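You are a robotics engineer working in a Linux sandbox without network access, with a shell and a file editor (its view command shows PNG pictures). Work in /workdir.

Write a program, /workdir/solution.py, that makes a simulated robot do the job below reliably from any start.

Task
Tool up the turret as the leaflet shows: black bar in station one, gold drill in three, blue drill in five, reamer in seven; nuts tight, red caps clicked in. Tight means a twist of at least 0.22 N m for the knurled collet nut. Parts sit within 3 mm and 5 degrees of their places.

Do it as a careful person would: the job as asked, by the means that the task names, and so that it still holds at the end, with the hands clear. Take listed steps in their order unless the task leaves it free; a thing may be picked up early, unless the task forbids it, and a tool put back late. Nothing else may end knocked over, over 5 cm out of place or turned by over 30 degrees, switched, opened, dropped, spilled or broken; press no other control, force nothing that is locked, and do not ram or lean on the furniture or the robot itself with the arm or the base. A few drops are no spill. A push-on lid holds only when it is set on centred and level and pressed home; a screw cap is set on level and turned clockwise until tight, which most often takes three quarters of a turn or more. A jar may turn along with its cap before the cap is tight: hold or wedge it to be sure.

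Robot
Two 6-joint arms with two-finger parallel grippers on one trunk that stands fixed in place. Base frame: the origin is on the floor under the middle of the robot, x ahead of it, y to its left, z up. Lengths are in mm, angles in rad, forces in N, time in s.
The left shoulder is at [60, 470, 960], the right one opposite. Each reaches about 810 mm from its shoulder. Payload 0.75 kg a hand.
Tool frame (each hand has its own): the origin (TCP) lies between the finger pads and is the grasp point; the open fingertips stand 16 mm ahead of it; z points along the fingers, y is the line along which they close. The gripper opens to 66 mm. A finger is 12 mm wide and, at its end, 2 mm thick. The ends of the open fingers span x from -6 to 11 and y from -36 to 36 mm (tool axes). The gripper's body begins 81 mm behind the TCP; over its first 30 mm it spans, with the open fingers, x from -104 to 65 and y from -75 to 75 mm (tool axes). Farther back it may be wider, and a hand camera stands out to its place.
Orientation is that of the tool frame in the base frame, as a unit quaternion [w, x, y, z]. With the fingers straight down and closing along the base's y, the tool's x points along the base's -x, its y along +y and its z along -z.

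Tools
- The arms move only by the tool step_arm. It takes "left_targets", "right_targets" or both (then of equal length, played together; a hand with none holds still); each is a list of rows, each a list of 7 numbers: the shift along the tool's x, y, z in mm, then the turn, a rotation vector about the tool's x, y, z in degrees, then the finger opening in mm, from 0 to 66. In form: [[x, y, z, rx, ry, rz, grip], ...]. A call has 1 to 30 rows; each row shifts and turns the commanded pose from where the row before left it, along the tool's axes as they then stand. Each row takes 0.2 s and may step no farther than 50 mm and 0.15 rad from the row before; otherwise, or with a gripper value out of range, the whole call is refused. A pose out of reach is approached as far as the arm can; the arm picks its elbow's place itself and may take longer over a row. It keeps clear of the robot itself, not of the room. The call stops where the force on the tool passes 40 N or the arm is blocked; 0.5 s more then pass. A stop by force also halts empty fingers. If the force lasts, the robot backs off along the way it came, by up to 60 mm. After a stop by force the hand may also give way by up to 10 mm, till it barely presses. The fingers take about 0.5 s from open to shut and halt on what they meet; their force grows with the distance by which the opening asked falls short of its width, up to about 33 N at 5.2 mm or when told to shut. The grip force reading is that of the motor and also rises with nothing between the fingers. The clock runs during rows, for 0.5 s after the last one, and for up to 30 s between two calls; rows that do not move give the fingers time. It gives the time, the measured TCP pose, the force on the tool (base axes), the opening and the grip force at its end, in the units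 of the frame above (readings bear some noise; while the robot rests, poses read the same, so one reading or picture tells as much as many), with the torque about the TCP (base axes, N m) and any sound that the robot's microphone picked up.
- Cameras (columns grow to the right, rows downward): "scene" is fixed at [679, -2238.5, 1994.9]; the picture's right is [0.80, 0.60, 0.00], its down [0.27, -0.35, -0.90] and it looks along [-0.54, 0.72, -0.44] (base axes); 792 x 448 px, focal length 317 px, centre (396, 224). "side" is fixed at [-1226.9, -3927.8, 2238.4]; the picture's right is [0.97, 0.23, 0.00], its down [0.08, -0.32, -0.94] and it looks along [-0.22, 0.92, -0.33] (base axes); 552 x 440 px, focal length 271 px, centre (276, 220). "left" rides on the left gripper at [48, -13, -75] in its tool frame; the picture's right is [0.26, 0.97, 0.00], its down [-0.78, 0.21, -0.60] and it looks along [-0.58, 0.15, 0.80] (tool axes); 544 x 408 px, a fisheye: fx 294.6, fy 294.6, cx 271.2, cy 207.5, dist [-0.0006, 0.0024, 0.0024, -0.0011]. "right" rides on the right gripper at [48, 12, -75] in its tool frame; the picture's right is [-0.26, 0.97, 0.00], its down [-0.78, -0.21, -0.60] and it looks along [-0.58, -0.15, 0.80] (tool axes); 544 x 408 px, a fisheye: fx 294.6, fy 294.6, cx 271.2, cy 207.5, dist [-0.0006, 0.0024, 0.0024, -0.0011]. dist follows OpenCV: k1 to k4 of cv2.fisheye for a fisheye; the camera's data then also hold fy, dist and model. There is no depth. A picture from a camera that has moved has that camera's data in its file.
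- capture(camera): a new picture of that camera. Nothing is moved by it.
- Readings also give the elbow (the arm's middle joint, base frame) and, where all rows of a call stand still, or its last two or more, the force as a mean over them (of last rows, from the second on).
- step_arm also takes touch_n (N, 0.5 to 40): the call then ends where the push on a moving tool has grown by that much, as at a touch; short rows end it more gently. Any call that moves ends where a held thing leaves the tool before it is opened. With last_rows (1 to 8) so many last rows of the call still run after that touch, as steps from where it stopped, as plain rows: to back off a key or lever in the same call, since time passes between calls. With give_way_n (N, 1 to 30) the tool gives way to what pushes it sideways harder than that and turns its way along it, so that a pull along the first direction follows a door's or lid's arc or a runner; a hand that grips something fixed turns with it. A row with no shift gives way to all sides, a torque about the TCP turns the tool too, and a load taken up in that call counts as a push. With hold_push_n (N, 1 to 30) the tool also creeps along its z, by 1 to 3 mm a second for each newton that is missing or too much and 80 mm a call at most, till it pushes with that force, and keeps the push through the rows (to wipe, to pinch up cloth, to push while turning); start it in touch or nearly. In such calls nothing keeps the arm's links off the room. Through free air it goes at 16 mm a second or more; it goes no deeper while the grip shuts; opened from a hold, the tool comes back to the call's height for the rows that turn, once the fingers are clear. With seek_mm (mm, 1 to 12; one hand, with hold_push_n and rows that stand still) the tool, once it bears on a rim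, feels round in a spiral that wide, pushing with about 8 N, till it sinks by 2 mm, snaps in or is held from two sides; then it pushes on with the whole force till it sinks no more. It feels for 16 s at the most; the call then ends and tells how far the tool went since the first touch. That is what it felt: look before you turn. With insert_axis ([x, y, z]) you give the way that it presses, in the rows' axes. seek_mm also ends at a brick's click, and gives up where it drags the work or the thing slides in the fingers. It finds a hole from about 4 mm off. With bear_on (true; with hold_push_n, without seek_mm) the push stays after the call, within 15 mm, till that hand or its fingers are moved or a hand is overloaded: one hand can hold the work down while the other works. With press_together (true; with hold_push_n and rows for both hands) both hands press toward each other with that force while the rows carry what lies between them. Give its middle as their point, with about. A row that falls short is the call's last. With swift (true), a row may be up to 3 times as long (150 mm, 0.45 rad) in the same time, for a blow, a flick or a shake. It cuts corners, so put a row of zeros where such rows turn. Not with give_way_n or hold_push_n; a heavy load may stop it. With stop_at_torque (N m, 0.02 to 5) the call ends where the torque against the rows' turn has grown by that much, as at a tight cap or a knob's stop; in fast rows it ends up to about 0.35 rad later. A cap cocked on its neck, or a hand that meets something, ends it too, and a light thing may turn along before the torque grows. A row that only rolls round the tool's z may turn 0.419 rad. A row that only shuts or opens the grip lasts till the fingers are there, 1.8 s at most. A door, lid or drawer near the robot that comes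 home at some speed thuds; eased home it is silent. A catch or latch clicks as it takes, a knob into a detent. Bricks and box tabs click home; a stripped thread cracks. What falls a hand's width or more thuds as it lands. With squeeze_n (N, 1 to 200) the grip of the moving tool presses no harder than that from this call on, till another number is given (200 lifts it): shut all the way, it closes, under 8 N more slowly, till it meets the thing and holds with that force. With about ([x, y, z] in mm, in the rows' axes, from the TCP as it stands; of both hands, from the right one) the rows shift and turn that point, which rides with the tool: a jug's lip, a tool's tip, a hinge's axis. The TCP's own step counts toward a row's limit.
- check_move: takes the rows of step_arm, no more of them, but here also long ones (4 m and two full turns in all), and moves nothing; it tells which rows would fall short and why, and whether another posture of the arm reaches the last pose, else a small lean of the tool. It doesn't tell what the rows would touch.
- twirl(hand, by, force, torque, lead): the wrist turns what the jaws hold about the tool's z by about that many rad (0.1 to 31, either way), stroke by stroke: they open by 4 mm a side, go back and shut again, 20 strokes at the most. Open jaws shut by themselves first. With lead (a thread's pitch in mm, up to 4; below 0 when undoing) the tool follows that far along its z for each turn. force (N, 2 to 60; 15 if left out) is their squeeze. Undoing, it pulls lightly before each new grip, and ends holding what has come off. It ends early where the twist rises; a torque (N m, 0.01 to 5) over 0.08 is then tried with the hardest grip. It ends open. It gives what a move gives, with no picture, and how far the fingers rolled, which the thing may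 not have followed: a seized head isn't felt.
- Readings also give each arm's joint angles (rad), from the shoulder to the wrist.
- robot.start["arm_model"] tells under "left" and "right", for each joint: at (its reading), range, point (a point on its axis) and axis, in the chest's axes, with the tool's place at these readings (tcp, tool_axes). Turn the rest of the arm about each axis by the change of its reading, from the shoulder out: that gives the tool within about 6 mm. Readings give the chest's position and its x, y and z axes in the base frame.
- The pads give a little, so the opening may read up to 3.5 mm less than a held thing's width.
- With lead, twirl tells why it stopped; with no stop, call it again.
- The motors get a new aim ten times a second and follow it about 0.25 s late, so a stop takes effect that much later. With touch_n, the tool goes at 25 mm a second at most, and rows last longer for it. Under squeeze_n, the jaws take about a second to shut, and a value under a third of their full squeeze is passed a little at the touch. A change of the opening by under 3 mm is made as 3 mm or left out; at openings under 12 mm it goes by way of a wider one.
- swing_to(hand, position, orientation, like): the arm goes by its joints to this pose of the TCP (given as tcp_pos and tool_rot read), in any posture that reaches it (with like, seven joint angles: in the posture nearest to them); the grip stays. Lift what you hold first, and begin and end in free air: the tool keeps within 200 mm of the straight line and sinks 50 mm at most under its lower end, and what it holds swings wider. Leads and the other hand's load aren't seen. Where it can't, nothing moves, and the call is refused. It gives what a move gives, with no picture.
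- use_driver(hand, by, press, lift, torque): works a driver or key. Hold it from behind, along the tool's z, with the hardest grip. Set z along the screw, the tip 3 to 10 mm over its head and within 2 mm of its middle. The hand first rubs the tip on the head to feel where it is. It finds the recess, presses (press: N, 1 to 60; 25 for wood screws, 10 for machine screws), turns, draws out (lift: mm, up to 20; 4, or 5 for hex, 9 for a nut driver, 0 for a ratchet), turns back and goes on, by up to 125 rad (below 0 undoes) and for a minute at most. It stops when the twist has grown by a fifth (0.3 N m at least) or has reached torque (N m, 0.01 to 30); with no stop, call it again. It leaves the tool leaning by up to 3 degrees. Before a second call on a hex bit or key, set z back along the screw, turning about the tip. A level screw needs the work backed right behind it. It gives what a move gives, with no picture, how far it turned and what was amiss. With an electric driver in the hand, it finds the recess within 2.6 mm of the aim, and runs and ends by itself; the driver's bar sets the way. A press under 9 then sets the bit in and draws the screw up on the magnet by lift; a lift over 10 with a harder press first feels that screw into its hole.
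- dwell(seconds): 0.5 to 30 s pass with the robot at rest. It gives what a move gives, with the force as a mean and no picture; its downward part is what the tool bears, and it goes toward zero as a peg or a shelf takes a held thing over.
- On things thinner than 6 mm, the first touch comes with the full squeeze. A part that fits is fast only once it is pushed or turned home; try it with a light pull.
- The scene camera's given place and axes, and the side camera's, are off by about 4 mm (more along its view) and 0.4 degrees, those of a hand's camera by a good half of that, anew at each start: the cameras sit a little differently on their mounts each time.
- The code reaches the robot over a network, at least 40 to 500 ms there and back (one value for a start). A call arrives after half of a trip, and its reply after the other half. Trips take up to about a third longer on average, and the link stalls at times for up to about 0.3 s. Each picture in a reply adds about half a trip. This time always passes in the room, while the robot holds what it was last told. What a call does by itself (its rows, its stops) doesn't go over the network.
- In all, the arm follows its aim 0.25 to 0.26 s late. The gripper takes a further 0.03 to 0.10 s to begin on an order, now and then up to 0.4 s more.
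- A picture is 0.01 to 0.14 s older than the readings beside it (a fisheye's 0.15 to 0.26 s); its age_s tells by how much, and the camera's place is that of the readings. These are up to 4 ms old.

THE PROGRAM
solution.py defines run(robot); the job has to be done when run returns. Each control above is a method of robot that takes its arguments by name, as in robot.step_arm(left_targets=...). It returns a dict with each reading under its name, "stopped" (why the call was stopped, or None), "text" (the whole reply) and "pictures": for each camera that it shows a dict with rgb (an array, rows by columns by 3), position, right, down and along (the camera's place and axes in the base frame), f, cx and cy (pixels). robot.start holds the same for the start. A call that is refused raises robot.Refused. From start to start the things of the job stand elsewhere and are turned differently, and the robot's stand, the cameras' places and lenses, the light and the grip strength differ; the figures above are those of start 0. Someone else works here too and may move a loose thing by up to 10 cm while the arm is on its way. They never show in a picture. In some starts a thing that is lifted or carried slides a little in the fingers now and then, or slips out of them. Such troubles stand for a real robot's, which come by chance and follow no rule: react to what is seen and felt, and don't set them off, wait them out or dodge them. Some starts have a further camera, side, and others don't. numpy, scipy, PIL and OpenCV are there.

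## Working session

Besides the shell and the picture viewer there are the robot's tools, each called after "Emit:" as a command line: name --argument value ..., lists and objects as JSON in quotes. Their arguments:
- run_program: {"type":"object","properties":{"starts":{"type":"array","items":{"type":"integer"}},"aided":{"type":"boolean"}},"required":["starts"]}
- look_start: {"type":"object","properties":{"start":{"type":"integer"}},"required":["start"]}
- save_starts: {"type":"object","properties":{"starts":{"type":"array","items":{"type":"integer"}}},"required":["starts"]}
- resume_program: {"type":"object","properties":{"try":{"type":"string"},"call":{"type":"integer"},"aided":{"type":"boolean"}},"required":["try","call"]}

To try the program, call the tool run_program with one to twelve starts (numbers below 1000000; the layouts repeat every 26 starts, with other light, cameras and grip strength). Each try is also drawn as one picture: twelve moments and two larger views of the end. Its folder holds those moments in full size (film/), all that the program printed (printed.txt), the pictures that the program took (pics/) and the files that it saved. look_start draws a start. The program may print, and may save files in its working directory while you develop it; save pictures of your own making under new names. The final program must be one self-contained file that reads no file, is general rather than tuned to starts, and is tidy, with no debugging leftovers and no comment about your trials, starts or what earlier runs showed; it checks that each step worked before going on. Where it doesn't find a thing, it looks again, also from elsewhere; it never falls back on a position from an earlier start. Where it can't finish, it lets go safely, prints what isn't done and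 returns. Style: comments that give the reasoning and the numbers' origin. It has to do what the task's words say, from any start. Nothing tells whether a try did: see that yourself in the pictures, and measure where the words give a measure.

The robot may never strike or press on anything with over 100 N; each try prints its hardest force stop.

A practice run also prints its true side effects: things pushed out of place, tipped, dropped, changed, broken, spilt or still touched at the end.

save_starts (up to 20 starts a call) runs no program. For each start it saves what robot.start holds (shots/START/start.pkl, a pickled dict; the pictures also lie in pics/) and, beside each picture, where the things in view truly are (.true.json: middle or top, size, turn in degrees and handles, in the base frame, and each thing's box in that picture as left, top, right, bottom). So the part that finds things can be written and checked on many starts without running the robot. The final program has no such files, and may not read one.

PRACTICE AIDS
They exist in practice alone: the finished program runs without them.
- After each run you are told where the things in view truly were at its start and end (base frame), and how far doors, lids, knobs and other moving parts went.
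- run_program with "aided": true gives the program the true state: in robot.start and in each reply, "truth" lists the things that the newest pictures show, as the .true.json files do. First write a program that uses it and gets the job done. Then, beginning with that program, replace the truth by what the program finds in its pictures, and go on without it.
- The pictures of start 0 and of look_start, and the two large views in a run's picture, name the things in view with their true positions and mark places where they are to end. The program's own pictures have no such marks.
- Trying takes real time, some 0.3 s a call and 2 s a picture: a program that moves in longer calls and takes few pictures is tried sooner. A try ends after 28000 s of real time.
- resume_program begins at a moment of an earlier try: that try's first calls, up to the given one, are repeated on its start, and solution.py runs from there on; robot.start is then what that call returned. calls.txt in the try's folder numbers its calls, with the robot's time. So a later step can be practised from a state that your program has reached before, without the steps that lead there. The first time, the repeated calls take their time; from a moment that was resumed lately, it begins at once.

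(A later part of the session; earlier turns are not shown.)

```bash
cd /workdir && cat src/j_hands.py
```

```text
# --------------------------------------------------------------------------- handling the parts
LOOKING_HEIGHT = 18.0  # with the foot this far over a mouth, the camera sees both
ENTRY_TRIES = 4


def giving(hand, q, point):
    """How the joints give when a point of the tool is pushed straight up, for each mm that it rises."""
    lever = jacobian(hand, q, forward(hand, q)(point))[2]
    way = lever * [1, 1, 1, 3, 3, 3]  # the wrist's joints are about three times as soft
    return way / (way @ lever)


def close_on(rig, kind, hold, tool, steep=False):
    """Comes in from the backed-off pose and shuts the fingers on the part."""
    hand = hold.hand
    # Each move starts from where the last one truly ended, so short ones keep to the line.
    for distance in (28, 12):
        rig.glide(hand, backed_off(tool, distance, steep), rest=1)
    rig.settle(hand, tool, hold.pad, (1.0, 1.2), 4)
    rig.set_grip(hand, 0)
    # The pads give by up to 3.5 mm.
    if not -4.5 < rig.arms[hand].opening - grip_width(kind, hold.height) < 2.5:
        raise Trouble(f"the fingers did not close on the {kind.name}")


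def let_go(rig, hand, opening, steep=False):
    """Opens and backs off."""
    rig.relax(hand)
    rig.set_grip(hand, opening)
    rig.arms[hand].load = None
    tool = rig.tool(hand)
    for distance in (12, 26, BACK_OFF) if steep else (12, BACK_OFF):
        rig.glide(hand, backed_off(tool, distance, steep), rest=1)


class Carry:
    """One part in one hand, from taking it to letting it go."""

    def __init__(self, scout, part, hold):
        self.scout, self.rig, self.part, self.hold = scout, scout.rig, part, hold
        self.hand, self.arm, self.kind = hold.hand, scout.rig.arms[hold.hand], part.kind
        self.view = None  # the newest one; it tells what the arm's readings are off by hereabouts
        self.site = self.approach = None
        self.clicks = self.rig.clicks

    @property
    def clicked(self):
        return self.rig.clicks > self.clicks

    @property
    def holds(self):
        return self.arm.opening > self.kind.radius_at(0) / 2

    def take(self, site, approach):
        scout, rig, part, hand, hold = self.scout, self.rig, self.part, self.hand, self.hold
        scout.park(OTHER[hand])
        rig.attempt, self.approach = [(site.pose.p, hold)], approach
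        views = [scout.look_at(hand, part.middle, 250)]
        if views[0]:
            scout.check_unmoved(views[0])
        rig.set_grip(hand, approach.opening)
        ready = backed_off(hold.tool(site.pose, approach.spin), steep=approach.steep)
        scout.travel(hand, rig.calibration.joints(hand, ready), rest=2)
        self.view = scout.look(hand)
        scout.check_unmoved(self.view)
        scout.confirm(part, [view for view in views + [self.view] if view])
        moved = Pose(part.pose.p, turn_onto(site.pose.R[:, 2], part.pose.R[:, 2]) @ site.pose.R)
        close_on(rig, self.kind, hold, scout.for_arm(self.view, hold.tool(moved, approach.spin)), approach.steep)
        # Shutting has centred the part between the fingers and squared it to them.
        grasp = rig.tool(hand).inv() @ scout.for_arm(self.view, part.pose)
        axis, pad = grasp.R[:, 2], grasp(UP * hold.height)
        part.grasp = grasp.turned(turn_onto(axis, axis * [1, 0, 1]), pad).shifted(-pad * [0, 1, 0])
        part.pose, self.arm.load = None, part
        self.rise(site.lift)
        self.look()

    def rise(self, height):
        """Goes straight up.

        Where the part lags, by its weight or because it binds, the next step is led the way that the
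        joints give. The pull is then straight up, and does not cock the part in its hole.
        """
        rig, hand = self.rig, self.hand
        start, risen, lag = rig.tool(hand), 0.0, 0.0
        for _ in range(round(height / 8) + 6):
            if risen > height - 3:
                return
            up = min(risen + (8 if lag or risen < 4 else 16), height)
            path = rig.line(hand, rig.tool(hand), start.shifted(UP * (up - lag)))
            rig.follow(hand, [q + lag * giving(hand, q, self.hold.pad) for q in path])
            risen = rig.tool(hand).p[2] - start.p[2]
            lag = min(up - risen, 8.0) if up - risen > 4 else 0.0
        raise Trouble(f"the {self.kind.name} does not come up")

    def look(self):
        """Takes a picture and finds how the part sits in the fingers."""
        part = self.part
        view = self.view = self.scout.look(self.hand)
        if not self.holds:
            raise Trouble(f"the {self.kind.name} has left the fingers")
        pose, solids = view.tool @ part.grasp, self.scout.solids()
        R = np.kron(np.eye(2), view.tool.R)
        # Between the pads it can slide and pivot, but hardly leave their middle plane.
        doubt = R @ np.diag(spread([1.5, 0.5, 1.5], [1.5, 3, 1.5]) ** 2) @ R.T
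        fit = Fit(self.kind, pose, doubt, [view], solids, (8, 5, 3, 2))
        if fit.agrees < 0.5:
            pad, axis = view.tool(self.hold.pad), pose.R[:, 2]
            slid = [pose.shifted(slide * axis).turned(turn(view.tool.R[:, 1] * pivot * DEG), pad)
                    for slide in range(-15, 16, 5) for pivot in range(-32, 33, 8)]
            best = max((Fit(self.kind, start, 4 * doubt, [view], solids, (8, 5, 3, 2)) for start in slid),
                       key=lambda other: other.agrees)
            fit = best if best.agrees > max(0.45, fit.agrees + 0.12) else fit
        if fit.agrees > 0.35:
            part.grasp = view.tool.inv() @ fit.pose
        view.blockers += part.solids(view.tool @ part.grasp)
        return fit

    def tool_for(self, foot):
        """The tool's pose that has the part's foot there and its axis as the site wants it."""
        grasp, R = self.part.grasp, self.hold.tool(self.site.pose, self.approach.spin).R
        R = turn_onto(R @ grasp.R[:, 2], self.site.pose.R[:, 2]) @ R
        return self.scout.for_arm(self.view, Pose(foot - R @ grasp.p, R))

    def foot(self):
        """Where the part's foot is by the arm's readings."""
        return self.scout.for_arm(self.view, Pose(np.zeros(3))).inv()(self.rig.tool(self.hand)(self.part.grasp.p))

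    def bring_over(self, site, approach):
        held = Hold.of(self.hand, self.part.grasp)
        self.site, self.approach, self.rig.attempt = site, approach, [(site.pose.p, self.hold)]
        if abs(held.lean - self.hold.lean) > 5 * DEG or abs(held.height - self.hold.height) > 4:
            self.hold, self.approach = held, best_approach(self.rig, held, site)
            if self.approach is None:
                raise Trouble(f"the {self.kind.name} has shifted too far in the fingers")
        over = self.tool_for(site.pose.p + UP * site.lift)
        self.scout.travel(self.hand, self.rig.calibration.joints(self.hand, over), rest=1)

    def put(self, site, approach):
        """Brings the part to the site and lets it go there."""
        self.bring_over(site, approach)
        if site.mouth:
            self.insert(site.mouth, site.pose.p)
        else:
            self.set_down(site.pose.p)
        self.part.pose = site.pose
        let_go(self.rig, self.hand, self.approach.opening, self.approach.steep)

    def set_down(self, foot, mouth=None):
        self.hover(foot)
        self.feel_down(self.find_mouth(mouth, foot), 0.0, 0)
        self.lower(foot[2])

    def insert(self, mouth, foot):
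        """Gets the part through the mouth and down to its seat."""
        # A stout part that binds when it is half way in slides home by its weight once it is let go.
        slides = self.kind.stands and self.kind is not CAP and mouth.guides
        rim, near_enough = 0.0, (mouth.point[2] - foot[2]) / 2 if slides else 6.0
        for attempt in range(ENTRY_TRIES):
            self.hover(mouth.point)
            point = self.find_mouth(mouth, mouth.point)
            # A picture tells least along the line of sight. If the foot has come to bear higher or
            # lower than the rim should be, then that is how far off it is along that line.
            sight = point - self.view.camera.p
            point = point + sight / sight[2] * rim * (attempt % 2)
            entered = self.feel_down(point, 5.0, 12)
            if entered:
                if mouth.guides:
                    self.lower(foot[2])
                else:
                    self.set_down(foot, mouth)
                if self.kind is CAP and self.foot()[2] < foot[2] + 9:
                    self.click_in()
                if self.clicked or self.foot()[2] < foot[2] + near_enough:
                    return
            rim = 0.0 if entered else float(np.clip(self.foot()[2] - mouth.point[2], -5, 5))
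            self.rig.relax(self.hand)
            self.rise(max(mouth.point[2] + 8 - self.foot()[2], 8))
        raise Trouble(f"the {self.kind.name} does not go in")

    def put_away(self, slots):
        """Sets the part down wherever that is easiest with the hold that it has."""
        bench, solids = self.scout.bench, self.scout.solids()
        self.rig.relax(self.hand)
        self.rise(lift_to_clear(self.kind, self.rig.tool(self.hand) @ self.part.grasp, solids))
        self.look()
        self.hold = Hold.of(self.hand, self.part.grasp)
        for sites in (standing_rests(self.kind, bench, solids, slots), lying_rests(self.kind, bench, solids)):
            sites = [site for site in sites if best_approach(self.rig, self.hold, site)]
            if sites:
                site = min(sites, key=lambda other: other.options[self.hold.key].cost)
                return self.put(site, site.options[self.hold.key])
        raise Trouble(f"there is no place for the {self.kind.name}")

    def find_mouth(self, mouth, point):
        """Where a point on a mouth's axis truly is: the part that forms it has some play in its own seat."""
        if mouth is None or mouth.part is None:
            return point
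        fit = self.scout.refit(mouth.part, [self.view], SEATED)
        return (fit.pose @ mouth.part.pose.inv())(point) if fit.agrees > PRESENT else point

    def hover(self, point):
        """Brings the foot to where the camera sees both it and the point below, and looks."""
        self.rig.relax(self.hand)
        goal = point + UP * LOOKING_HEIGHT
        # Short moves keep to the line. The last one goes down, as will all that follow.
        for up in np.arange(max(self.foot()[2] - goal[2] - 14, 10), 7, -14):
            self.rig.glide(self.hand, self.tool_for(goal + UP * up), rest=1)
        self.rig.glide(self.hand, self.tool_for(goal), rest=1)
        axis = self.part.grasp.R[:, 2]
        self.look()
        if angle_between(axis, self.part.grasp.R[:, 2]) > 1.5 * DEG:
            self.rig.glide(self.hand, self.tool_for(goal), rest=1)

    def sink(self, move):
        """A step down. As long as the foot follows, it bears on nothing, and the command has no lead."""
        before = self.foot()[2]
        self.rig.shift(self.hand, move)
        if self.foot()[2] < before + min(0.5 * move[2], -1.2):
            self.arm.aim = None

    def feel_down(self, point, depth, rubs):
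        """Steers the foot down to a point and tells whether it got that much deeper.

        The joints stick and slip, so the foot comes down about a millimetre off, which is what the
        chamfers only just catch. Where it lands on the rim, it is rubbed round there with some 4 N,
        in a spiral that slowly widens to meet what the picture had wrong.
        """
        rubbed = 0
        for _ in range(rubs + 24):
            foot, lead = self.foot(), self.arm.lead
            if foot[2] < point[2] - depth + 1:
                return True
            bears = lead[2] < (-8 if foot[2] < point[2] + 3 else -16)
            rubbed += bears
            if rubbed > rubs or norm(lead[:2]) > 10:
                break
            aim = point + 0.55 * math.sqrt(max(rubbed - 3, 0)) * flat(2.4 * rubbed)
            down = 0.0 if bears else np.clip((foot[2] - point[2]) / 3, 2.5, 5)
            self.sink(np.r_[(0.8 if bears else 0.5) * (aim - foot)[:2], -down])
        return False

    def drag(self, other, end):
        """Dips the held tool into the bore of a loose part and draws that along to the end place."""
        top = UP * other.kind.length
        # Rubbing on the rim would only push the part about, so each try comes down afresh.
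        for attempt in range(16):
            self.hover(other.pose(top))
            fit = self.scout.refit(other, [self.view], STANDING)
            other.pose = fit.pose if fit.agrees > PRESENT else other.pose
            if self.feel_down(other.pose(top) + 0.5 * math.sqrt(attempt) * flat(2.4 * attempt), DIP, 0):
                break
        else:
            raise Trouble(f"the {self.kind.name} does not go into the {other.kind.name}")
        self.rig.relax(self.hand)
        for place in np.linspace(other.pose.p, end, math.ceil(norm(end - other.pose.p) / 12) + 1)[1:]:
            self.rig.glide(self.hand, self.tool_for(place + top - UP * DIP), rest=1)
        other.pose = Pose(self.foot() * [1, 1, 0] + UP * end[2])
        self.rise(DIP + 15)

    def lower(self, level):
        """Goes on down till the part bears on something, as a rule with its foot on that level."""
        for _ in range(24):
            left, lead = self.foot()[2] - level, -self.arm.lead[2]
            # Short of its level, a lead alone may be the friction of a stretched arm.
            stuck = lead > 26 or (lead > 12 and self.arm.force[2] > 14)
            if stuck or (left < 2.5 and lead > 5) or left < -10:
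                return
            self.sink(-UP * np.clip(left - lead, 3, 10))

    def click_in(self):
        """Presses till the cap snaps in. The soft joints give the 15 to 20 N when led 10 to 30 mm deeper."""
        for _ in range(10):
            if self.clicked or norm(self.arm.force) > 36:
                return
            hand, q, foot = self.hand, self.arm.q, self.part.grasp.p
            self.rig.shift(hand, -4 * jacobian(hand, q, forward(hand, q)(foot))[:3] @ giving(hand, q, foot))


# ------------------------------------------------------------------------------------ the nuts
PITCH, THREAD_LENGTH = 1.5, 6.0  # the nut comes down by this much in a turn, and in all
NUT_GRIP, NUT_OPENING = 15.0, 56.0
SPIN_STEP = 10 * DEG
# A lead of the soft first joint pushes the nut sideways with a steady 13 to 17 N (much more counts as a
# blocked arm). The holder's shank then bears with 3.5 times that on its bore; with friction of 0.55 at a
# radius of 10 mm, and with its weight, it holds 0.35 N m or more. Leaning the hand that way adds to it.
WEDGING_LEAD, WEDGING_LEAN = 0.115, 4 * DEG
TIGHT, WRIST_FRICTION = 0.22, 0.15  # N m; the latter is what the hand reads when it turns a loose nut


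def stances(rig, hold, site):
    """For each spin round the nut: what speaks against holding it so, and the posture; or None."""
    own, solids, found = hand_balls(hold.hand, NUT_OPENING), site.nearby(330), []
    for spin in np.arange(36) * SPIN_STEP:
        tool = hold.tool(site.pose, spin)
        postures = postures_for(rig, hold.hand, [tool, backed_off(tool)])
        gap = -1.0
        if postures:
            swept = [placed(own, backed_off(tool, distance)) for distance in (0, BACK_OFF / 2, BACK_OFF)]
            gap = clearance(np.vstack(swept + [link_balls(links(hold.hand, postures[0])[1])]), solids, 7.0)
        found.append((ill_repute(rig, hold, site) + strain(postures[0]) + 2.5 * (7.0 - gap), postures[0]) if gap > 1.5 else None)
    return found


def strokes(rig, site, lengths):
    """The clockwise strokes, of so many steps, that there is room for: their cost, hold, first spin and angle."""
    for hold in (Hold(hand, lean * DEG, NUT_GRIP) for hand in HANDS for lean in range(0, 71, 10)):
        found = stances(rig, hold, site)
        for length in lengths:
            for first in range(36):
                arc = [found[(first - k) % 36] for k in range(length + 1)]
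                if all(arc) and all(np.abs(a[1] - b[1]).max() < 0.5 for a, b in zip(arc, arc[1:])):
                    yield max(cost for cost, _ in arc), hold, first * SPIN_STEP, length * SPIN_STEP


class Spanner:
    """One hand that turns a nut, stroke by stroke."""

    def __init__(self, scout, nut, seat, lengths, drawback):
        """Picks the best stroke; drawback tells from its hand, first spin and angle what else speaks against one."""
        options = strokes(scout.rig, Site(NUT, seat, scout.solids([nut])), lengths)
        best = min(options, key=lambda option: option[0] + drawback(option[1].hand, *option[2:]), default=None)
        if best is None:
            raise Trouble("there is no room to turn the nut")
        _, self.hold, self.spin, self.stroke = best
        self.scout, self.rig, self.nut, self.hand = scout, scout.rig, nut, self.hold.hand
        self.arm, self.view = self.rig.arms[self.hand], None
        self.side = 0  # that to which it wedges the holder: 1 is the left as seen from the shoulder
        self.rig.attempt = [(seat.p, self.hold)]

    def tool(self, turned, sunk=0.0):
        """The tool's pose when it has turned so far through a stroke."""
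        tool = self.hold.tool(Pose(self.nut.pose.p - UP * sunk), self.spin - turned)
        return self.scout.for_arm(self.view, tool) if self.view else tool

    def arrive(self):
        self.scout.park(OTHER[self.hand])
        self.rig.set_grip(self.hand, NUT_OPENING)
        self.scout.travel(self.hand, self.rig.calibration.joints(self.hand, backed_off(self.tool(0.0))), rest=2)
        self.view = self.scout.look(self.hand)
        close_on(self.rig, NUT, self.hold, self.tool(0.0))

    def posture(self, turned, sunk):
        tool, inward = self.tool(turned, sunk), flat(heading(SHOULDER[self.hand] - self.nut.pose.p))
        tool = tool.turned(turn(inward * self.side * WEDGING_LEAN), tool(self.hold.pad))
        return self.rig.calibration.joints(self.hand, tool) + MIRROR[self.hand] * self.side * WEDGING_LEAD * np.eye(6)[0]

    def swing(self, first, last, sunk=(0.0, 0.0)):
        count = max(1, math.ceil(abs(last - first) / (7 * DEG)))
        path = [self.posture(*stage) for stage in np.linspace((first, sunk[0]), (last, sunk[1]), count + 1)[1:]]
        if any(map(beyond_reserve, path)):
            raise Trouble(f"the {self.hand} arm cannot swing round the nut")
        self.rig.follow(self.hand, path, rest=1, pressing=bool(self.side))

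    def grip_anew(self, sunk=0.0):
        """Opens at the end of a stroke, swings back and shuts again."""
        self.rig.set_grip(self.hand, NUT_OPENING)
        self.swing(self.stroke, 0.0, (sunk, sunk))
        self.rig.settle(self.hand, self.tool(0.0, sunk), self.hold.pad, (1.2, 1.2), 3)
        self.rig.set_grip(self.hand, 0)

    def twist(self):
        """The clockwise twist on the nut, in N m."""
        lever = (self.rig.tool(self.hand).p - self.nut.pose.p) / 1000
        return (self.arm.moment + cross(lever, self.arm.force))[2] - WRIST_FRICTION

    def wedged_stroke(self, side):
        """A stroke with the holder wedged in its bore; returns the greatest twist."""
        self.side, twists, angles = side, [], np.linspace(0.0, self.stroke, 11)
        self.swing(0.0, 0.0)
        for first, last in zip(angles, angles[1:]):
            self.swing(first, last)
            twists.append(self.twist())
        self.side = 0
        self.swing(self.stroke, self.stroke)
        return max(twists)


def run_down(scout, nut, seat):
    """Turns the nut down its thread; returns pictures of it afterwards."""
    # Each stroke is one more chance to jog the nut, so few long ones are better.
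    spanner = Spanner(scout, nut, seat, (3, 5, 8, 12, 18, 24), lambda hand, spin, stroke: 2 * math.pi / stroke)
    hand, stroke, left = spanner.hand, spanner.stroke, max(nut.pose.p[2] - seat.p[2], 0.0)
    spanner.arrive()
    # The holder is dragged along by up to a tenth of each stroke.
    count = math.ceil(1.1 * left / PITCH * 2 * math.pi / stroke) + 1
    sunk = np.minimum(np.arange(count + 1) * PITCH * stroke / (2 * math.pi), left)
    for k in range(count):
        if k:
            spanner.grip_anew(sunk[k])
        # Bearing down a little lets the thread take.
        spanner.swing(0.0, stroke, (sunk[k] + 1.0, sunk[k + 1] + 1.5))
    let_go(scout.rig, hand, NUT_OPENING)
    # From above, its height is hard to tell.
    views = [scout.look(hand), scout.look_at(hand, nut.middle, 230, leans=(40, 32, 48, 24, 16))]
    return [view for view in views if view]


def tighten(scout, nut, seat):
    """Turns the nut till it has been felt tight in four strokes.

    Left alone, the holder turns along at 0.1 N m, and a second hand cannot always reach it. So it
    is wedged, to either side in turn: the push then adds to the twist read as often as it takes away.
    """
    def askew(hand, spin, stroke):
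        # The push should bear on a pad, and not draw the nut out from between the fingers.
        return 40 * math.sin(spin - stroke / 2 - heading(seat.p - SHOULDER[hand])) ** 2

    spanner, firm = Spanner(scout, nut, seat, (3,), askew), 0
    spanner.arrive()
    for k in range(24):
        firm += spanner.wedged_stroke((-1) ** k) > TIGHT + 0.03
        if firm == 4:
            return let_go(scout.rig, spanner.hand, NUT_OPENING)
        spanner.grip_anew()
    raise Trouble("the nut does not get tight")
```

```bash
cd /workdir && cat src/i_plan.py
```

```text
# ---------------------------------------------------------------------------- choosing a grasp
BACK_OFF = 42.0  # from this far back along the fingers the hand has the part in view and is clear
LEG_COST = 7.0  # what setting a part down on the way and taking it anew counts against a plan


class Hold:
    """A way to hold a part: the hand, its lean against the part's axis and the height gripped.

    pad is the point of the tool that is put on the axis, 6 mm short of the fingertips as a rule.
    cost is what speaks against the hold wherever it is used.
    """

    def __init__(self, hand, lean, height, depth=10.0, cost=0.0):
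        self.hand, self.lean, self.height, self.cost = hand, lean, height, cost
        self.pad = np.array([3.5, 0.0, depth])
        self.key = (hand, round(lean, 3), round(height, 1), round(depth, 1))

    @staticmethod
    def of(hand, grasp):
        """The hold that a part has with this pose in the tool."""
        axis = grasp.R[:, 2]
        height = (np.array([3.5, 0.0, 10.0]) - grasp.p) @ axis
        hold = Hold(hand, math.atan2(-axis[0], -axis[2]), height)
        hold.pad = grasp(UP * height)
        return hold

    def suits(self, kind):
        """Whether the pads lie on the part, and the rest of the hand is clear of it."""
        origin = Pose(np.zeros(3))
        # Beyond the part's end, only pads that point down its side get hold of it.
        if self.height > kind.length - 1.5 and abs(self.lean) > (55 if self.height > kind.length else 95) * DEG:
            return False
        own = placed(hand_balls(self.hand, grip_width(kind, self.height) + 2), self.tool(origin, 0.0))
        return clearance(own, kind.rods(origin)) > -1.5

    def tool(self, pose, spin):
        """The tool's pose on a part, coming at it from the side that spin gives."""
        R = aimed(spin, self.lean)
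        return pose @ Pose(UP * self.height - R @ self.pad, R)


class Mouth:
    """A narrow place on a part's way down: where its foot is then, and the part, if any, that forms it."""

    def __init__(self, point, part=None, guides=True):
        self.point, self.part = point, part
        self.guides = guides  # whether it leads the part on to its seat


def lift_to_clear(kind, pose, solids):
    """How far the part has to go up to be well clear of all round it; the arm sags by up to 10 mm."""
    balls = placed(kind.balls, pose)
    return 12.0 + next((up for up in range(10, 130, 5) if clearance(balls + [0, 0, up, 0], solids, 9.0) >= 9.0), 130)


class Site:
    """A place where a part rests or is to rest, and the mouth, if any, that it has to pass to get there."""

    def __init__(self, kind, pose, solids, mouth=None, limit=math.inf):
        # A turned part looks the same from all sides. With its x axis in the upright plane, the
        # spins 0 and pi are those at which the fingers close level.
        self.pose = Pose(pose.p, along(pose.R[:, 2]))
        self.kind, self.solids, self.mouth = kind, solids, mouth
        self.limit = limit  # the most that a hold and the way to come at the site with it may cost
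        self.options = {}

    @cached_property
    def lift(self):
        return lift_to_clear(self.kind, self.pose, self.solids)

    def nearby(self, reach):
        return [solid for solid in self.solids if norm(solid.centre - self.pose.p) < solid.reach + reach]


def backed_off(tool, distance=BACK_OFF, steep=False):
    """The tool drawn back along the fingers or, if steep, straight up."""
    return tool.shifted(distance * (UP if steep else -tool.R[:, 2]))


def grip_width(kind, height):
    """The widest that the part is under pads at that height."""
    return 2 * max(kind.radius_at(z) for z in np.clip(height + np.array([-3, 0, 3]), 0, kind.length))


def jaw_rooms(kind, height):
    """Openings for coming at a part: with 8 mm to spare on each side, or less where it is crowded."""
    return [min(OPEN, grip_width(kind, height) + spare) for spare in (16, 8, 5)]


def strain(q, load=0.0):
    """What speaks against a posture: a straight elbow (more so with a load, in kg) or wrist, and joints near their ends."""
    return (max(0.0, 0.9 - q[2]) * 8 + max(0.0, 0.75 - q[2]) * (22 + 120 * load) + max(0.0, 0.6 - q[4]) * 10 + 0.8 * abs(q[3])
            + max(0.0, 0.25 - joint_room(q)) * 10)


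def ill_repute(rig, hold, site):
    """What speaks against a hold where one much like it has gone wrong."""
    return 5.0 * sum(norm(place - site.pose.p) < 8 and other.hand == hold.hand and abs(other.height - hold.height) < 3
                     and abs(other.lean - hold.lean) < 15 * DEG for place, other in rig.setbacks)


class Approach:
    """How a hand comes at a site: from which side, and with the jaws how far open.

    With something close behind the hand, it comes and goes steeply, not along the fingers.
    """

    def __init__(self, cost, spin, opening, steep):
        self.cost, self.spin, self.opening, self.steep = cost, spin, opening, steep


def postures_for(rig, hand, poses):
    """The postures for poses that follow each other, or None if the arm cannot take them all."""
    postures = []
    for pose in poses:
        q = rig.calibration.joints(hand, pose)
        if not usable(hand, q) or (postures and np.abs(q - postures[0]).max() > 0.9):
            return None
        postures.append(q)
    return postures


def best_approach(rig, hold, site):
    """The best way to come at a site with this hold, or None."""
    if hold.key in site.options:
        return site.options[hold.key]
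    hand, reachable = hold.hand, []
    outward = unit(site.pose.p - SHOULDER[hand])
    for spin in np.arange(0, 360, 5 if site.mouth or abs(site.pose.R[2, 2]) < 0.8 else 10) * DEG:
        tool = hold.tool(site.pose, spin)
        if tool.R[2, 2] > 0.05 or abs(tool.R[2, 1]) > 0.55 or tool.R[:, 2] @ outward < -0.55:
            continue
        for steep in (False, True):
            postures = postures_for(rig, hand, [tool, tool.shifted(UP * site.lift), backed_off(tool, steep=steep)])
            if not postures:
                break
            effort = max(strain(q, site.kind.mass) for q in postures) + 4 * abs(tool.R[2, 1]) + 3 * steep
            reachable.append((effort, spin, steep, tool, postures[0]))
    best, limit, solids = None, site.limit - hold.cost, site.nearby(330)
    for effort, spin, steep, tool, q in sorted(reachable, key=lambda option: option[0]):
        for rank, opening in enumerate(jaw_rooms(site.kind, hold.height)):
            cost, own = effort + 4 * rank + ill_repute(rig, hold, site), hand_balls(hand, opening)
            if cost >= limit or clearance(placed(own, tool), solids, 1.0) < 0.5:
                continue
            # The fingertips end just over what the part stands on; the room to the sides is what counts.
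            rising = [placed(own, tool.shifted(UP * up)) for up in (6, site.lift / 2, site.lift)]
            leaving = [placed(own, backed_off(tool, distance, steep)) for distance in (BACK_OFF / 2, BACK_OFF)]
            gap = clearance(np.vstack(rising + leaving + [link_balls(links(hand, q)[1])]), solids, 7.0)
            cost += 2.5 * (7.0 - gap)
            if gap > 1.0 and cost < limit and not (steep and clearance(np.vstack(leaving), site.kind.rods(site.pose)) < 1):
                best, limit = Approach(cost, spin, opening, steep), cost
    site.options[hold.key] = best
    return best


class Leg:
    """One carry: a hold that suits both the site it starts from and the one it ends at."""

    def __init__(self, cost, hold, source, target, taking):
        self.cost, self.hold, self.source, self.target, self.taking = cost, hold, source, target, taking


@lru_cache(maxsize=None)
def holds_of(kind):
    """All holds, best first.

    At a lean of about 30 degrees the camera sees both the part's foot and the hole under it. The
    grip by the very tips is for thin things that lie flat.
    """
    holds = [Hold(hand, lean * DEG, height, depth, abs(lean - 30) * 3 * DEG + 4 * (lean < 10) + 2 * rank + 5 * (depth > 10))
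             for lean in range(-150, 151, 10) for rank, height in enumerate(kind.grips) for hand in HANDS
             for depth in ((10.0, 13.2) if kind in TOOLS and not rank else (10.0,))]
    return sorted((hold for hold in holds if hold.suits(kind)), key=lambda hold: hold.cost)


def best_leg(rig, source, target, limit=math.inf):
    """The best single carry between two sites that costs less than the limit, or None."""
    best = None
    for hold in holds_of(source.kind):
        if hold.cost >= limit:
            break
        # The site that has been asked about more often has the answer at hand.
        first, second = sorted((source, target), key=lambda site: -len(site.options))
        one = best_approach(rig, hold, first)
        two = one and hold.cost + one.cost < limit and best_approach(rig, hold, second)
        if two and hold.cost + one.cost + two.cost < limit:
            limit = hold.cost + one.cost + two.cost
            best = Leg(limit, hold, source, target, source.options[hold.key])
    return best


def free_places(bench, solids, room, lying):
    """Level places with that much room round them, well apart, those nearest to both arms first."""
    points = bench(ground_grid(np.arange(-180, 200, 10.0), np.arange(-540, 541, 10.0))).reshape(-1, 3)
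    level = level_under(points, bench)
    points[:, 2] += level
    ring = np.array([flat(a) for a in np.arange(8) * math.pi / 4])
    good = (level_under(points[:, None] + 24 * ring, bench) == level[:, None]).all(1) & (level < (1 if lying else 50))
    for _, _, holes, radius in RACKS.values():
        for hole in holes:
            good &= np.linalg.norm((points - bench([*hole, 0]))[:, :2], axis=1) > radius + 22
    for solid in solids:
        for height in (12.0, 45.0):
            under = isinstance(solid, Prism) and solid.name in ("table", *RACKS)
            good &= (solid.distance(points + UP * height) > room) | (under and solid.high <= level)
    points, places = points[good], []
    while len(points):
        farthest = np.max([np.linalg.norm(points - shoulder, axis=1) for shoulder in SHOULDER.values()], 0)
        places.append(points[farthest.argmin()])
        points = points[np.linalg.norm(points - places[-1], axis=1) > 75]
    return places


def standing_rests(kind, bench, solids, slots):
    """Sites where the part can be stood on the way; a slender one needs a slot (mouth and depth) for that."""
    if not kind.stands:
        sites = [Site(kind, Pose(mouth.point - UP * depth), solids, mouth) for mouth, depth in slots]
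        return [site for site in sites if clearance(np.array([[*(site.mouth.point + 12 * UP), 1]]), solids) > 1]
    return [Site(kind, Pose(place), solids) for place in free_places(bench, solids, kind.radius + 20, False)[:10]]


def lying_rests(kind, bench, solids):
    return [Site(kind, kind.resting(kind.lying_axis(a * DEG), place), solids)
            for place in free_places(bench, solids, kind.length / 2 + 22, True)[:9] for a in range(0, 360, 30)]


def taking_cost(rig, site):
    """What speaks against the best way to take a part from the site."""
    least = math.inf
    for hold in holds_of(site.kind):
        approach = hold.cost < least and best_approach(rig, hold, site)
        least = min(least, hold.cost + approach.cost) if approach else least
    return least


def first_leg(rig, source, target, slots, limit=math.inf):
    """The cost of the best way from source to target, and its first carry; or None.

    Where no one hold suits both sites, the part is set down on the way: upright to change hands,
    lying to be turned round or over.
    """
    kind, bench = source.kind, rig.calibration.bench
    leg = best_leg(rig, source, target, limit)
    best = leg and (leg.cost, leg)

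    def bound():
        return best[0] if best else limit

    if bound() < LEG_COST + 2 or taking_cost(rig, source) > bound():
        return best
    standing = standing_rests(kind, bench, source.solids, slots)
    onward = {site: best_leg(rig, site, target, bound() - LEG_COST) for site in standing}
    for site in standing:
        leg = onward[site] and best_leg(rig, source, site, bound() - LEG_COST - onward[site].cost)
        if leg:
            best = leg.cost + LEG_COST + onward[site].cost, leg
    if bound() < 25 or angle_between(source.pose.R[:, 2], UP) < 30 * DEG:
        return best
    standing = sorted((site for site in standing if onward[site]), key=lambda site: onward[site].cost)[:3]
    for site in lying_rests(kind, bench, source.solids):
        leg = best_leg(rig, source, site, bound() - LEG_COST - 2)
        for end, rest in [(target, 0.0)] + [(via, LEG_COST + onward[via].cost) for via in standing] if leg else []:
            second = best_leg(rig, site, end, bound() - LEG_COST - leg.cost - rest)
            if second:
                best = leg.cost + LEG_COST + second.cost + rest, leg
    return best


DIP = 18.0  # how deep a tool goes into the bore of a part that it drags


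def best_drag(rig, leg, source, limit):
    """The best place that a straight drag can bring the part to; None if taking it there costs more than the limit.

    The leg brings the tool from its slot into the part; afterwards the tool will be back there.
    """
    kind, pose, hand, best = source.kind, source.pose, leg.hold.hand, None
    later = source.solids + leg.source.kind.rods(leg.source.pose)
    tool = leg.hold.tool(leg.target.pose, leg.target.options[leg.hold.key].spin)
    balls = np.vstack([placed(hand_balls(hand, 12), tool), placed(kind.balls, pose.shifted(8 * UP))])
    room = clearance(balls, source.solids, 7.0) - 1
    for towards in np.arange(24) * 15 * DEG:
        for way in range(10, 161, 10):
            shift = way * flat(towards)
            if (way / 100 > limit or clearance(balls + [*shift, 0], source.solids, room) < room
                    or not usable(hand, rig.calibration.joints(hand, tool.shifted(shift)))):
                break
            cost = math.inf if way % 30 else way / 100 + taking_cost(rig, Site(kind, pose.shifted(shift), later))
            if cost < limit:
                limit, best = cost, pose.p + shift
    return best
```

```bash
cd /workdir && cat src/f_rig.py src/e_room.py
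```

```text
# ----------------------------------------------------------------------------- driving the arms
class Trouble(Exception):
    """A step did not come out as it should."""


OPEN = 66.0
STRETCHED = 1.0  # under this elbow angle, the joints' friction alone can read as 40 N on the tool


def slack(q):
    """How far each joint's command has to be ahead of it before friction lets it go.

    Read off the joints' lag in either direction and taken a quarter low, since too much would
    make the arm overshoot. The shoulder's grows with its load, that is with the wrist's reach.
    """
    reach = (about_y(q[1]) @ UPPER_ARM)[0] + FOREARM * math.sin(q[1] + q[2])
    return np.array([2.6, 0.022 * reach, 3.0, 0.5, 1.0, 2.5]) * 1e-3


def pace(q):
    """The longest row, in mm. A stretched arm goes slowly, since its drag would stop the move."""
    return float(np.clip(45 * (q[2] - 0.45), 10, 40))


def frame(position, axes):
    return Pose(position, Rotation.from_matrix(np.array(axes, float).T).as_matrix())


def picture_pose(picture):
    return frame(picture["position"], [picture[name] for name in ("right", "down", "along")])


def refined(hand, q, pose):
    """Joint readings, sharpened by a reading of the tool's pose; both are rounded."""
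    J = jacobian(hand, q) / spread(0.2, 0.06)[:, None]
    miss = forward(hand, q).step_to(pose) / spread(0.2, 0.06)
    return q + np.linalg.solve(J.T @ J + np.eye(6) / (0.15 * DEG) ** 2, J.T @ miss)


class Arm:
    def __init__(self, hand):
        self.hand = hand
        self.way = np.zeros(6)  # the direction in which each joint last went
        self.grip = OPEN
        self.load = None
        self.aim = None  # while it feels its way or presses: the posture that its command stands for
        self.q = self.opening = self.force = self.moment = None
        self.resting = True
        self.stops = 0  # those that have been put down to friction since the arm was last drawn in

    @property
    def origin(self):
        """The posture that the next move is reckoned from."""
        return self.q if self.aim is None else self.aim

    @property
    def lead(self):
        """How far the command has gone on without the tool."""
        return forward(self.hand, self.origin).p - forward(self.hand, self.q).p

    def read(self, reply):
        w, *xyz = reply[f"{self.hand}_tool_rot"]
        pose = Pose(reply[f"{self.hand}_tcp_pos"], Rotation.from_quat([*xyz, w]).as_matrix())
        self.q = refined(self.hand, np.array(reply[f"{self.hand}_joint angles"])[REAL_JOINTS], pose)
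        self.opening = reply[f"{self.hand}_gripper_width"]
        self.force, self.moment = (np.array(reply[f"{self.hand}_{name}"]) for name in ("contact_force", "moment"))

    def row(self, shift=(0, 0, 0), rotation=(0, 0, 0)):
        return [float(v) for v in (*shift, *np.degrees(rotation), self.grip)]

    def rows(self, path):
        """The rows that lead the joints from where they are along the path.

        Each joint's command leads by its slack, so that it sets off at once when it turns back.
        """
        rows, q = [], self.origin
        command = forward(self.hand, q + self.way * slack(q))
        for goal in path:
            self.way = np.where(np.abs(goal - q) > 0.6e-3, np.sign(goal - q), self.way)
            speeds = [jacobian(self.hand, posture) @ (goal - q) for posture in np.linspace(q, goal, 3)]
            count = max(math.ceil(max(norm(v[:3]) / min(pace(q), pace(goal)), norm(v[3:]) / 0.12, 1)) for v in speeds)
            for posture in np.linspace(q, goal, count + 1)[1:]:
                step = command.step_to(forward(self.hand, posture + self.way * slack(posture)))
                # With the change of lead added, a step may pass the 50 mm and 0.15 rad that a row can take.
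                parts = math.ceil(max(norm(step[:3]) / 49, norm(step[3:]) / 0.147, 1))
                for _ in range(parts):
                    rows.append(self.row(step[:3] @ command.R / parts, step[3:] @ command.R / parts))
                    command = command.nudged(step / parts)
            q = goal
        return rows


class Rig:
    """The robot's controls, in true poses."""

    def __init__(self, robot):
        self.robot = robot
        self.arms = {hand: Arm(hand) for hand in HANDS}
        self.reply = None
        self.clicks = 0
        self.attempt, self.setbacks = [], []  # places and holds: those being tried, and those that went wrong
        self.read(robot.start)
        self.calibration = Calibration()

    def read(self, reply):
        self.reply = reply
        self.clicks += any(sound in str(reply.get("heard")) for sound in ("snap", "click"))
        for arm in self.arms.values():
            arm.read(reply)
        return reply

    def note_setback(self):
        self.attempt, self.setbacks = [], self.setbacks + self.attempt

    def tool(self, hand):
        return self.calibration.tool(hand, self.arms[hand].q)

    def send(self, hand, rows):
        """Plays the rows; returns False if a stretched arm's own friction may have stopped them."""
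        arm = self.arms[hand]
        for first in range(0, len(rows), 30):
            try:
                stopped = self.read(self.robot.step_arm(**{f"{hand}_targets": rows[first:first + 30]}))["stopped"]
            except self.robot.Refused as refusal:
                raise Trouble(f"a move of the {hand} arm was refused: {refusal}") from refusal
            arm.stops = arm.stops + bool(stopped) if arm.q[2] < STRETCHED else 0
            if stopped:
                # A stop puts the command on the tool's measured pose.
                arm.aim, arm.way, arm.resting = None, np.zeros(6), True
                if "force" in stopped and 0 < arm.stops <= 8:
                    return False
                arm.stops = 0
                raise Trouble(f"the {hand} arm was {stopped}")
        arm.resting = not any(rows[-1][:6])
        return True

    def follow(self, hand, path, rest=0, pressing=False):
        """Leads the arm along a path of postures.

        In free air the next move starts from where this one truly ends, which makes up for sag
        and friction. Against a thing that would pile up the push, so there it starts from the aim.
        """
        arm = self.arms[hand]
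        while not self.send(hand, arm.rows(path) + [arm.row()] * rest):
            nearest = min(range(len(path)), key=lambda k: norm(path[k] - arm.q))
            path = path[nearest:]
        arm.aim = path[-1] if pressing else None

    def line(self, hand, start, end, spacing=12.0):
        """The postures along a straight move of the tool, without the first."""
        step = start.step_to(end)
        count = math.ceil(max(norm(step[:3]) / spacing, norm(step[3:]) / 0.1, 1e-6))
        path = [self.calibration.joints(hand, start.nudged(step * k / count)) for k in range(1, count + 1)]
        if any(map(beyond_reserve, path)):
            raise Trouble(f"the {hand} arm cannot follow a straight line there")
        return path

    def glide(self, hand, goal, spacing=12.0, rest=0, pressing=False):
        start = self.calibration.tool(hand, self.arms[hand].origin)
        self.follow(hand, self.line(hand, start, goal, spacing), rest=rest, pressing=pressing)

    def shift(self, hand, move):
        """Shifts the command without turning it: any turn jogs the wrist by some 4 mrad."""
        arm = self.arms[hand]
        start = forward(hand, arm.origin)
        goal = inverse(hand, start.shifted(move))
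        if beyond_reserve(goal):
            raise Trouble(f"the {hand} arm is at the end of its reach")
        count = max(1, math.ceil(norm(move) / 5))
        if self.send(hand, [arm.row(start.R.T @ move / count)] * count + [arm.row()]):
            arm.way = np.where(np.abs(goal - arm.origin) > 1.5e-3, np.sign(goal - arm.origin), arm.way)
            arm.aim = goal

    def settle(self, hand, goal, point, within=(0.8, 1.5), tries=6):
        """Brings a point of the tool to its place in the goal pose, within so much (level, in height).

        The joints stick and slip, so each try ends a little differently; returns the last miss.
        """
        for attempt in range(tries + 1):
            before = self.tool(hand)(point)
            miss = before - goal(point)
            if attempt == tries or (norm(miss[:2]) < within[0] + 0.1 * attempt and abs(miss[2]) < within[1] + 0.2 * attempt):
                return miss
            self.glide(hand, goal, rest=1, pressing=True)
            if attempt and norm(miss) > 4 and norm(self.tool(hand)(point) - before) < 0.15 * norm(miss):
                raise Trouble(f"something is in the way of the {hand} hand")
            self.arms[hand].aim = None

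    def relax(self, hand):
        """Takes back what the command presses with, so that the hand stays put when it opens."""
        arm = self.arms[hand]
        if norm(arm.lead) > 2:
            way = arm.way
            self.shift(hand, -arm.lead)
            arm.way = way
        arm.aim = None

    def set_grip(self, hand, opening):
        arm = self.arms[hand]
        arm.grip = float(np.clip(opening, 0, OPEN))
        while not self.send(hand, [arm.row()]):
            pass

    def picture(self, hand):
        arm = self.arms[hand]
        if not arm.resting:
            # A picture is a quarter of a second older than the readings that go with it.
            self.send(hand, [arm.row()])
        picture = self.robot.capture(camera=hand)["pictures"][hand]
        # The picture's own pose is the finest reading of the arm that there is.
        arm.q = refined(hand, arm.q, picture_pose(picture) @ MOUNTS[hand].inv())
        return View(hand, picture, arm.q, arm.opening)

    def balls(self, hand, q=None, opening=None):
        """The arm with its hand and load, as balls in the base frame."""
        arm = self.arms[hand]
        q = arm.q if q is None else q
        tool, places, _ = links(hand, q + self.calibration.arm(hand)[:6])
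        own = hand_balls(hand, arm.opening if opening is None else opening)
        if arm.load:
            own = np.vstack([own, placed(arm.load.kind.balls, arm.load.grasp)])
        return placed(np.vstack([placed(own, tool), link_balls(places)]), self.calibration.trunks[hand])

    def other_arm(self, hand):
        balls = self.balls(OTHER[hand])
        # The robot keeps a wide berth of its own from the other arm, and stops short within it.
        return Balls("other arm", balls[balls[:, 3] > 8] + [0, 0, 0, 15])

    def route(self, hand, goal, solids):
        """A path of postures to the goal that keeps clear: the straight one, else over the top."""
        start = self.arms[hand].q
        solids = solids + [self.other_arm(hand)]
        ends = [clearance(self.balls(hand, q), solids) for q in (start, goal)]
        best = None
        for first, last in ((0, 0), (40, 40), (90, 90), (0, 90), (90, 0), (150, 150), (230, 230), (310, 310)):
            path = [start] + [raised(hand, q, up) for q, up in ((start, first), (goal, last)) if up] + [goal]
            postures = between(path)
            spare = math.inf
            for q in postures:
                # On the move the arm trails and cuts corners by up to 20 mm; near the ends, where
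                # it is slow, it has only to keep the gap that it has there.
                gone = [norm(forward(hand, q).p - forward(hand, end).p) for end in (start, goal)]
                needed = min(22.0, *(gap - 1.5 + 0.15 * way for gap, way in zip(ends, gone)))
                spare = min(spare, clearance(self.balls(hand, q), solids) - needed, trunk_gap(hand, q) + 5)
                if best and spare < best[0]:
                    break
            if spare >= 0:
                return path[1:]
            if best is None or spare > best[0]:
                best = spare, path[1:]
        if best[0] < -8:
            raise Trouble(f"the {hand} arm has no clear way")
        return best[1]

    def travel(self, hand, goal, solids, rest=0):
        if beyond_reserve(goal):
            raise Trouble(f"the {hand} arm does not reach there")
        path = [self.arms[hand].q] + self.route(hand, goal, solids)
        # The last twentieth goes in a row of its own, so that the arm does not swing past.
        self.follow(hand, between(path[:-1] + [goal + 0.05 * (path[-2] - goal), goal], 0.5), rest=rest)
        if norm(forward(hand, self.arms[hand].q).p - forward(hand, goal).p) > 45:
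            raise Trouble(f"the {hand} arm has not arrived")


# ------------------------------------------------------------------------------ keeping clear
def balls_along(a, b, first, last):
    """Overlapping balls (x, y, z, radius) from a to b."""
    a, b = np.r_[a, first], np.r_[b, last]
    return np.linspace(a, b, max(2, math.ceil(norm(b[:3] - a[:3]) / (0.9 * max(first, last))) + 1))


# The hand, as one hand's camera shows the other: fingers, rail, camera, bracket and wrist. The
# balls behind the fingers are 4 mm too large, as the arm's place is less sure than the tool's.
FINGER_BALLS = np.vstack(
    [balls_along((tip, 1.3, 14.6), (pad, 4.5, 0), 1.8, 3.8) for tip, pad in ((0.6, -3.5), (3.8, 2.5), (7.1, 8.5))]
    + [balls_along((pad, 6.3, -6), (root, 16, -50), 5.3, 11) for pad, root in ((-4.5, -17), (2, 0), (8, 18))]
    + [balls_along((-14, 18, -68), (14, 18, -68), 13, 13)])
PALM_BALLS = np.vstack(
    [balls_along((x, -66, -86), (x, 66, -86), 14, 14) for x in (-10, 10)]
    + [balls_along((30, 11, -85), (51, 13, -82), 12, 14), balls_along((-28, 0, -94), (-28, 0, -120), 16, 20)]
    + [balls_along((-60, y, -122), (-92, y, -112), 18, 19) for y in (-12, 12)]
    + [balls_along((0, 0, -118), (0, 0, -200), 25, 36)]) + [0, 0, 0, 4]
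LINK_RADIUS = 42.0


@lru_cache(maxsize=64)
def hand_balls(hand, opening):
    fingers = [(FINGER_BALLS + [0, opening / 2, 0, 0]) * [1, side, 1, 1] for side in (-1, 1)]
    return np.vstack(fingers + [PALM_BALLS * [1, MIRROR[hand], 1, 1]])


def link_balls(places):
    share = np.linspace(0, 1, 7)[:, None]
    points = np.vstack([places[0] + share * (places[1] - places[0]), places[1] + share * (places[2] - places[1])])
    return np.c_[points[4:], np.full(len(points) - 4, LINK_RADIUS)]


def placed(balls, pose):
    return np.c_[pose(balls[:, :3]), balls[:, 3]]


class Balls:
    """A solid made of balls."""

    def __init__(self, name, balls):
        self.name, self.points, self.radii = name, balls[:, :3], balls[:, 3]
        self.centre = self.points.mean(0)
        self.reach = float((np.linalg.norm(self.points - self.centre, axis=1) + self.radii).max())

    def distance(self, points):
        return (np.linalg.norm(points[..., None, :] - self.points, axis=-1) - self.radii).min(-1)

    def hides(self, eye, points, grow=0.0):
        rays, centres = (points - eye).reshape(-1, 3), self.points - eye
        length = np.linalg.norm(rays, axis=1)[:, None] + 1e-9

        def meets(some, middles, radii):
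            along = rays[some] @ middles.T / length[some]
            nearest = np.clip(along, 0, length[some])
            return ((middles ** 2).sum(1) - 2 * along * nearest + nearest ** 2 < (radii + grow) ** 2).any(1)

        out = meets(slice(None), (self.centre - eye)[None], self.reach)
        close = np.flatnonzero(out)
        for some in np.array_split(close, len(close) // 1000 + 1):  # in pieces, to save memory
            out[some] = meets(some, centres, self.radii)
        return out.reshape(points.shape[:-1])


def clearance(balls, solids, enough=40.0):
    """The least gap between the balls and the solids, where that is less than enough."""
    points, radii = balls[:, :3], balls[:, 3]
    low, high = (points - radii[:, None]).min(0), (points + radii[:, None]).max(0)
    least = enough
    for solid in solids:
        if norm(solid.centre - np.clip(solid.centre, low, high)) - solid.reach < least:
            near = ((points - solid.centre) ** 2).sum(1) < (solid.reach + radii + max(least, 0)) ** 2
            if near.any():
                least = min(least, float((solid.distance(points[near]) - radii[near]).min()))
    return least


# The robot stops short of its own trunk, a plate with a pedestal under each shoulder. These
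# bounds are those at which check_move begins to say so.
TRUNK = [Prism("trunk", Pose(np.zeros(3)), rectangle(-250, 180, -590, 590), 700, 840)] + [
    Rod("pedestal", shoulder - 120 * UP, UP, 170, 100) for shoulder in SHOULDER.values()]


def trunk_gap(hand, q):
    """How far the arm is from the trunk by its readings, which are what the robot goes by."""
    tool, places, _ = links(hand, q)
    if min(tool.p[0], places[2, 0]) > 310:
        return math.inf
    return clearance(np.vstack([placed(hand_balls(hand, 50), tool), link_balls(places)]), TRUNK)


def usable(hand, q):
    return joint_room(q) > 0 and trunk_gap(hand, q) > 0


def raised(hand, q, height):
    """The posture that much higher: straight up, or where that would stretch the arm, about the shoulder."""
    tool = forward(hand, q)
    # At 1130 mm the hand is clear of everything; further up, the wrist would come over the shoulder.
    height = float(np.clip(1130 - tool.p[2], 0, height))
    swing = height / max(norm((tool.p - SHOULDER[hand])[:2]), 200)
    straight_up = inverse(hand, tool.shifted(UP * height))
    if joint_room(straight_up) > 0 and straight_up[2] > 0.8 and np.abs(straight_up - q).max() < 1.2:
        return straight_up
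    return np.clip(q + swing * np.array([0, -1, 0, 0, math.cos(q[3]), 0]), JOINT_LOW, JOINT_HIGH)


def between(path, step=0.06):
    """The path with postures put in so that no joint moves more than a step."""
    return [a + (b - a) * share for a, b in zip(path, path[1:])
            for share in np.linspace(0, 1, math.ceil(np.abs(b - a).max() / step) + 1)[1:]]
```

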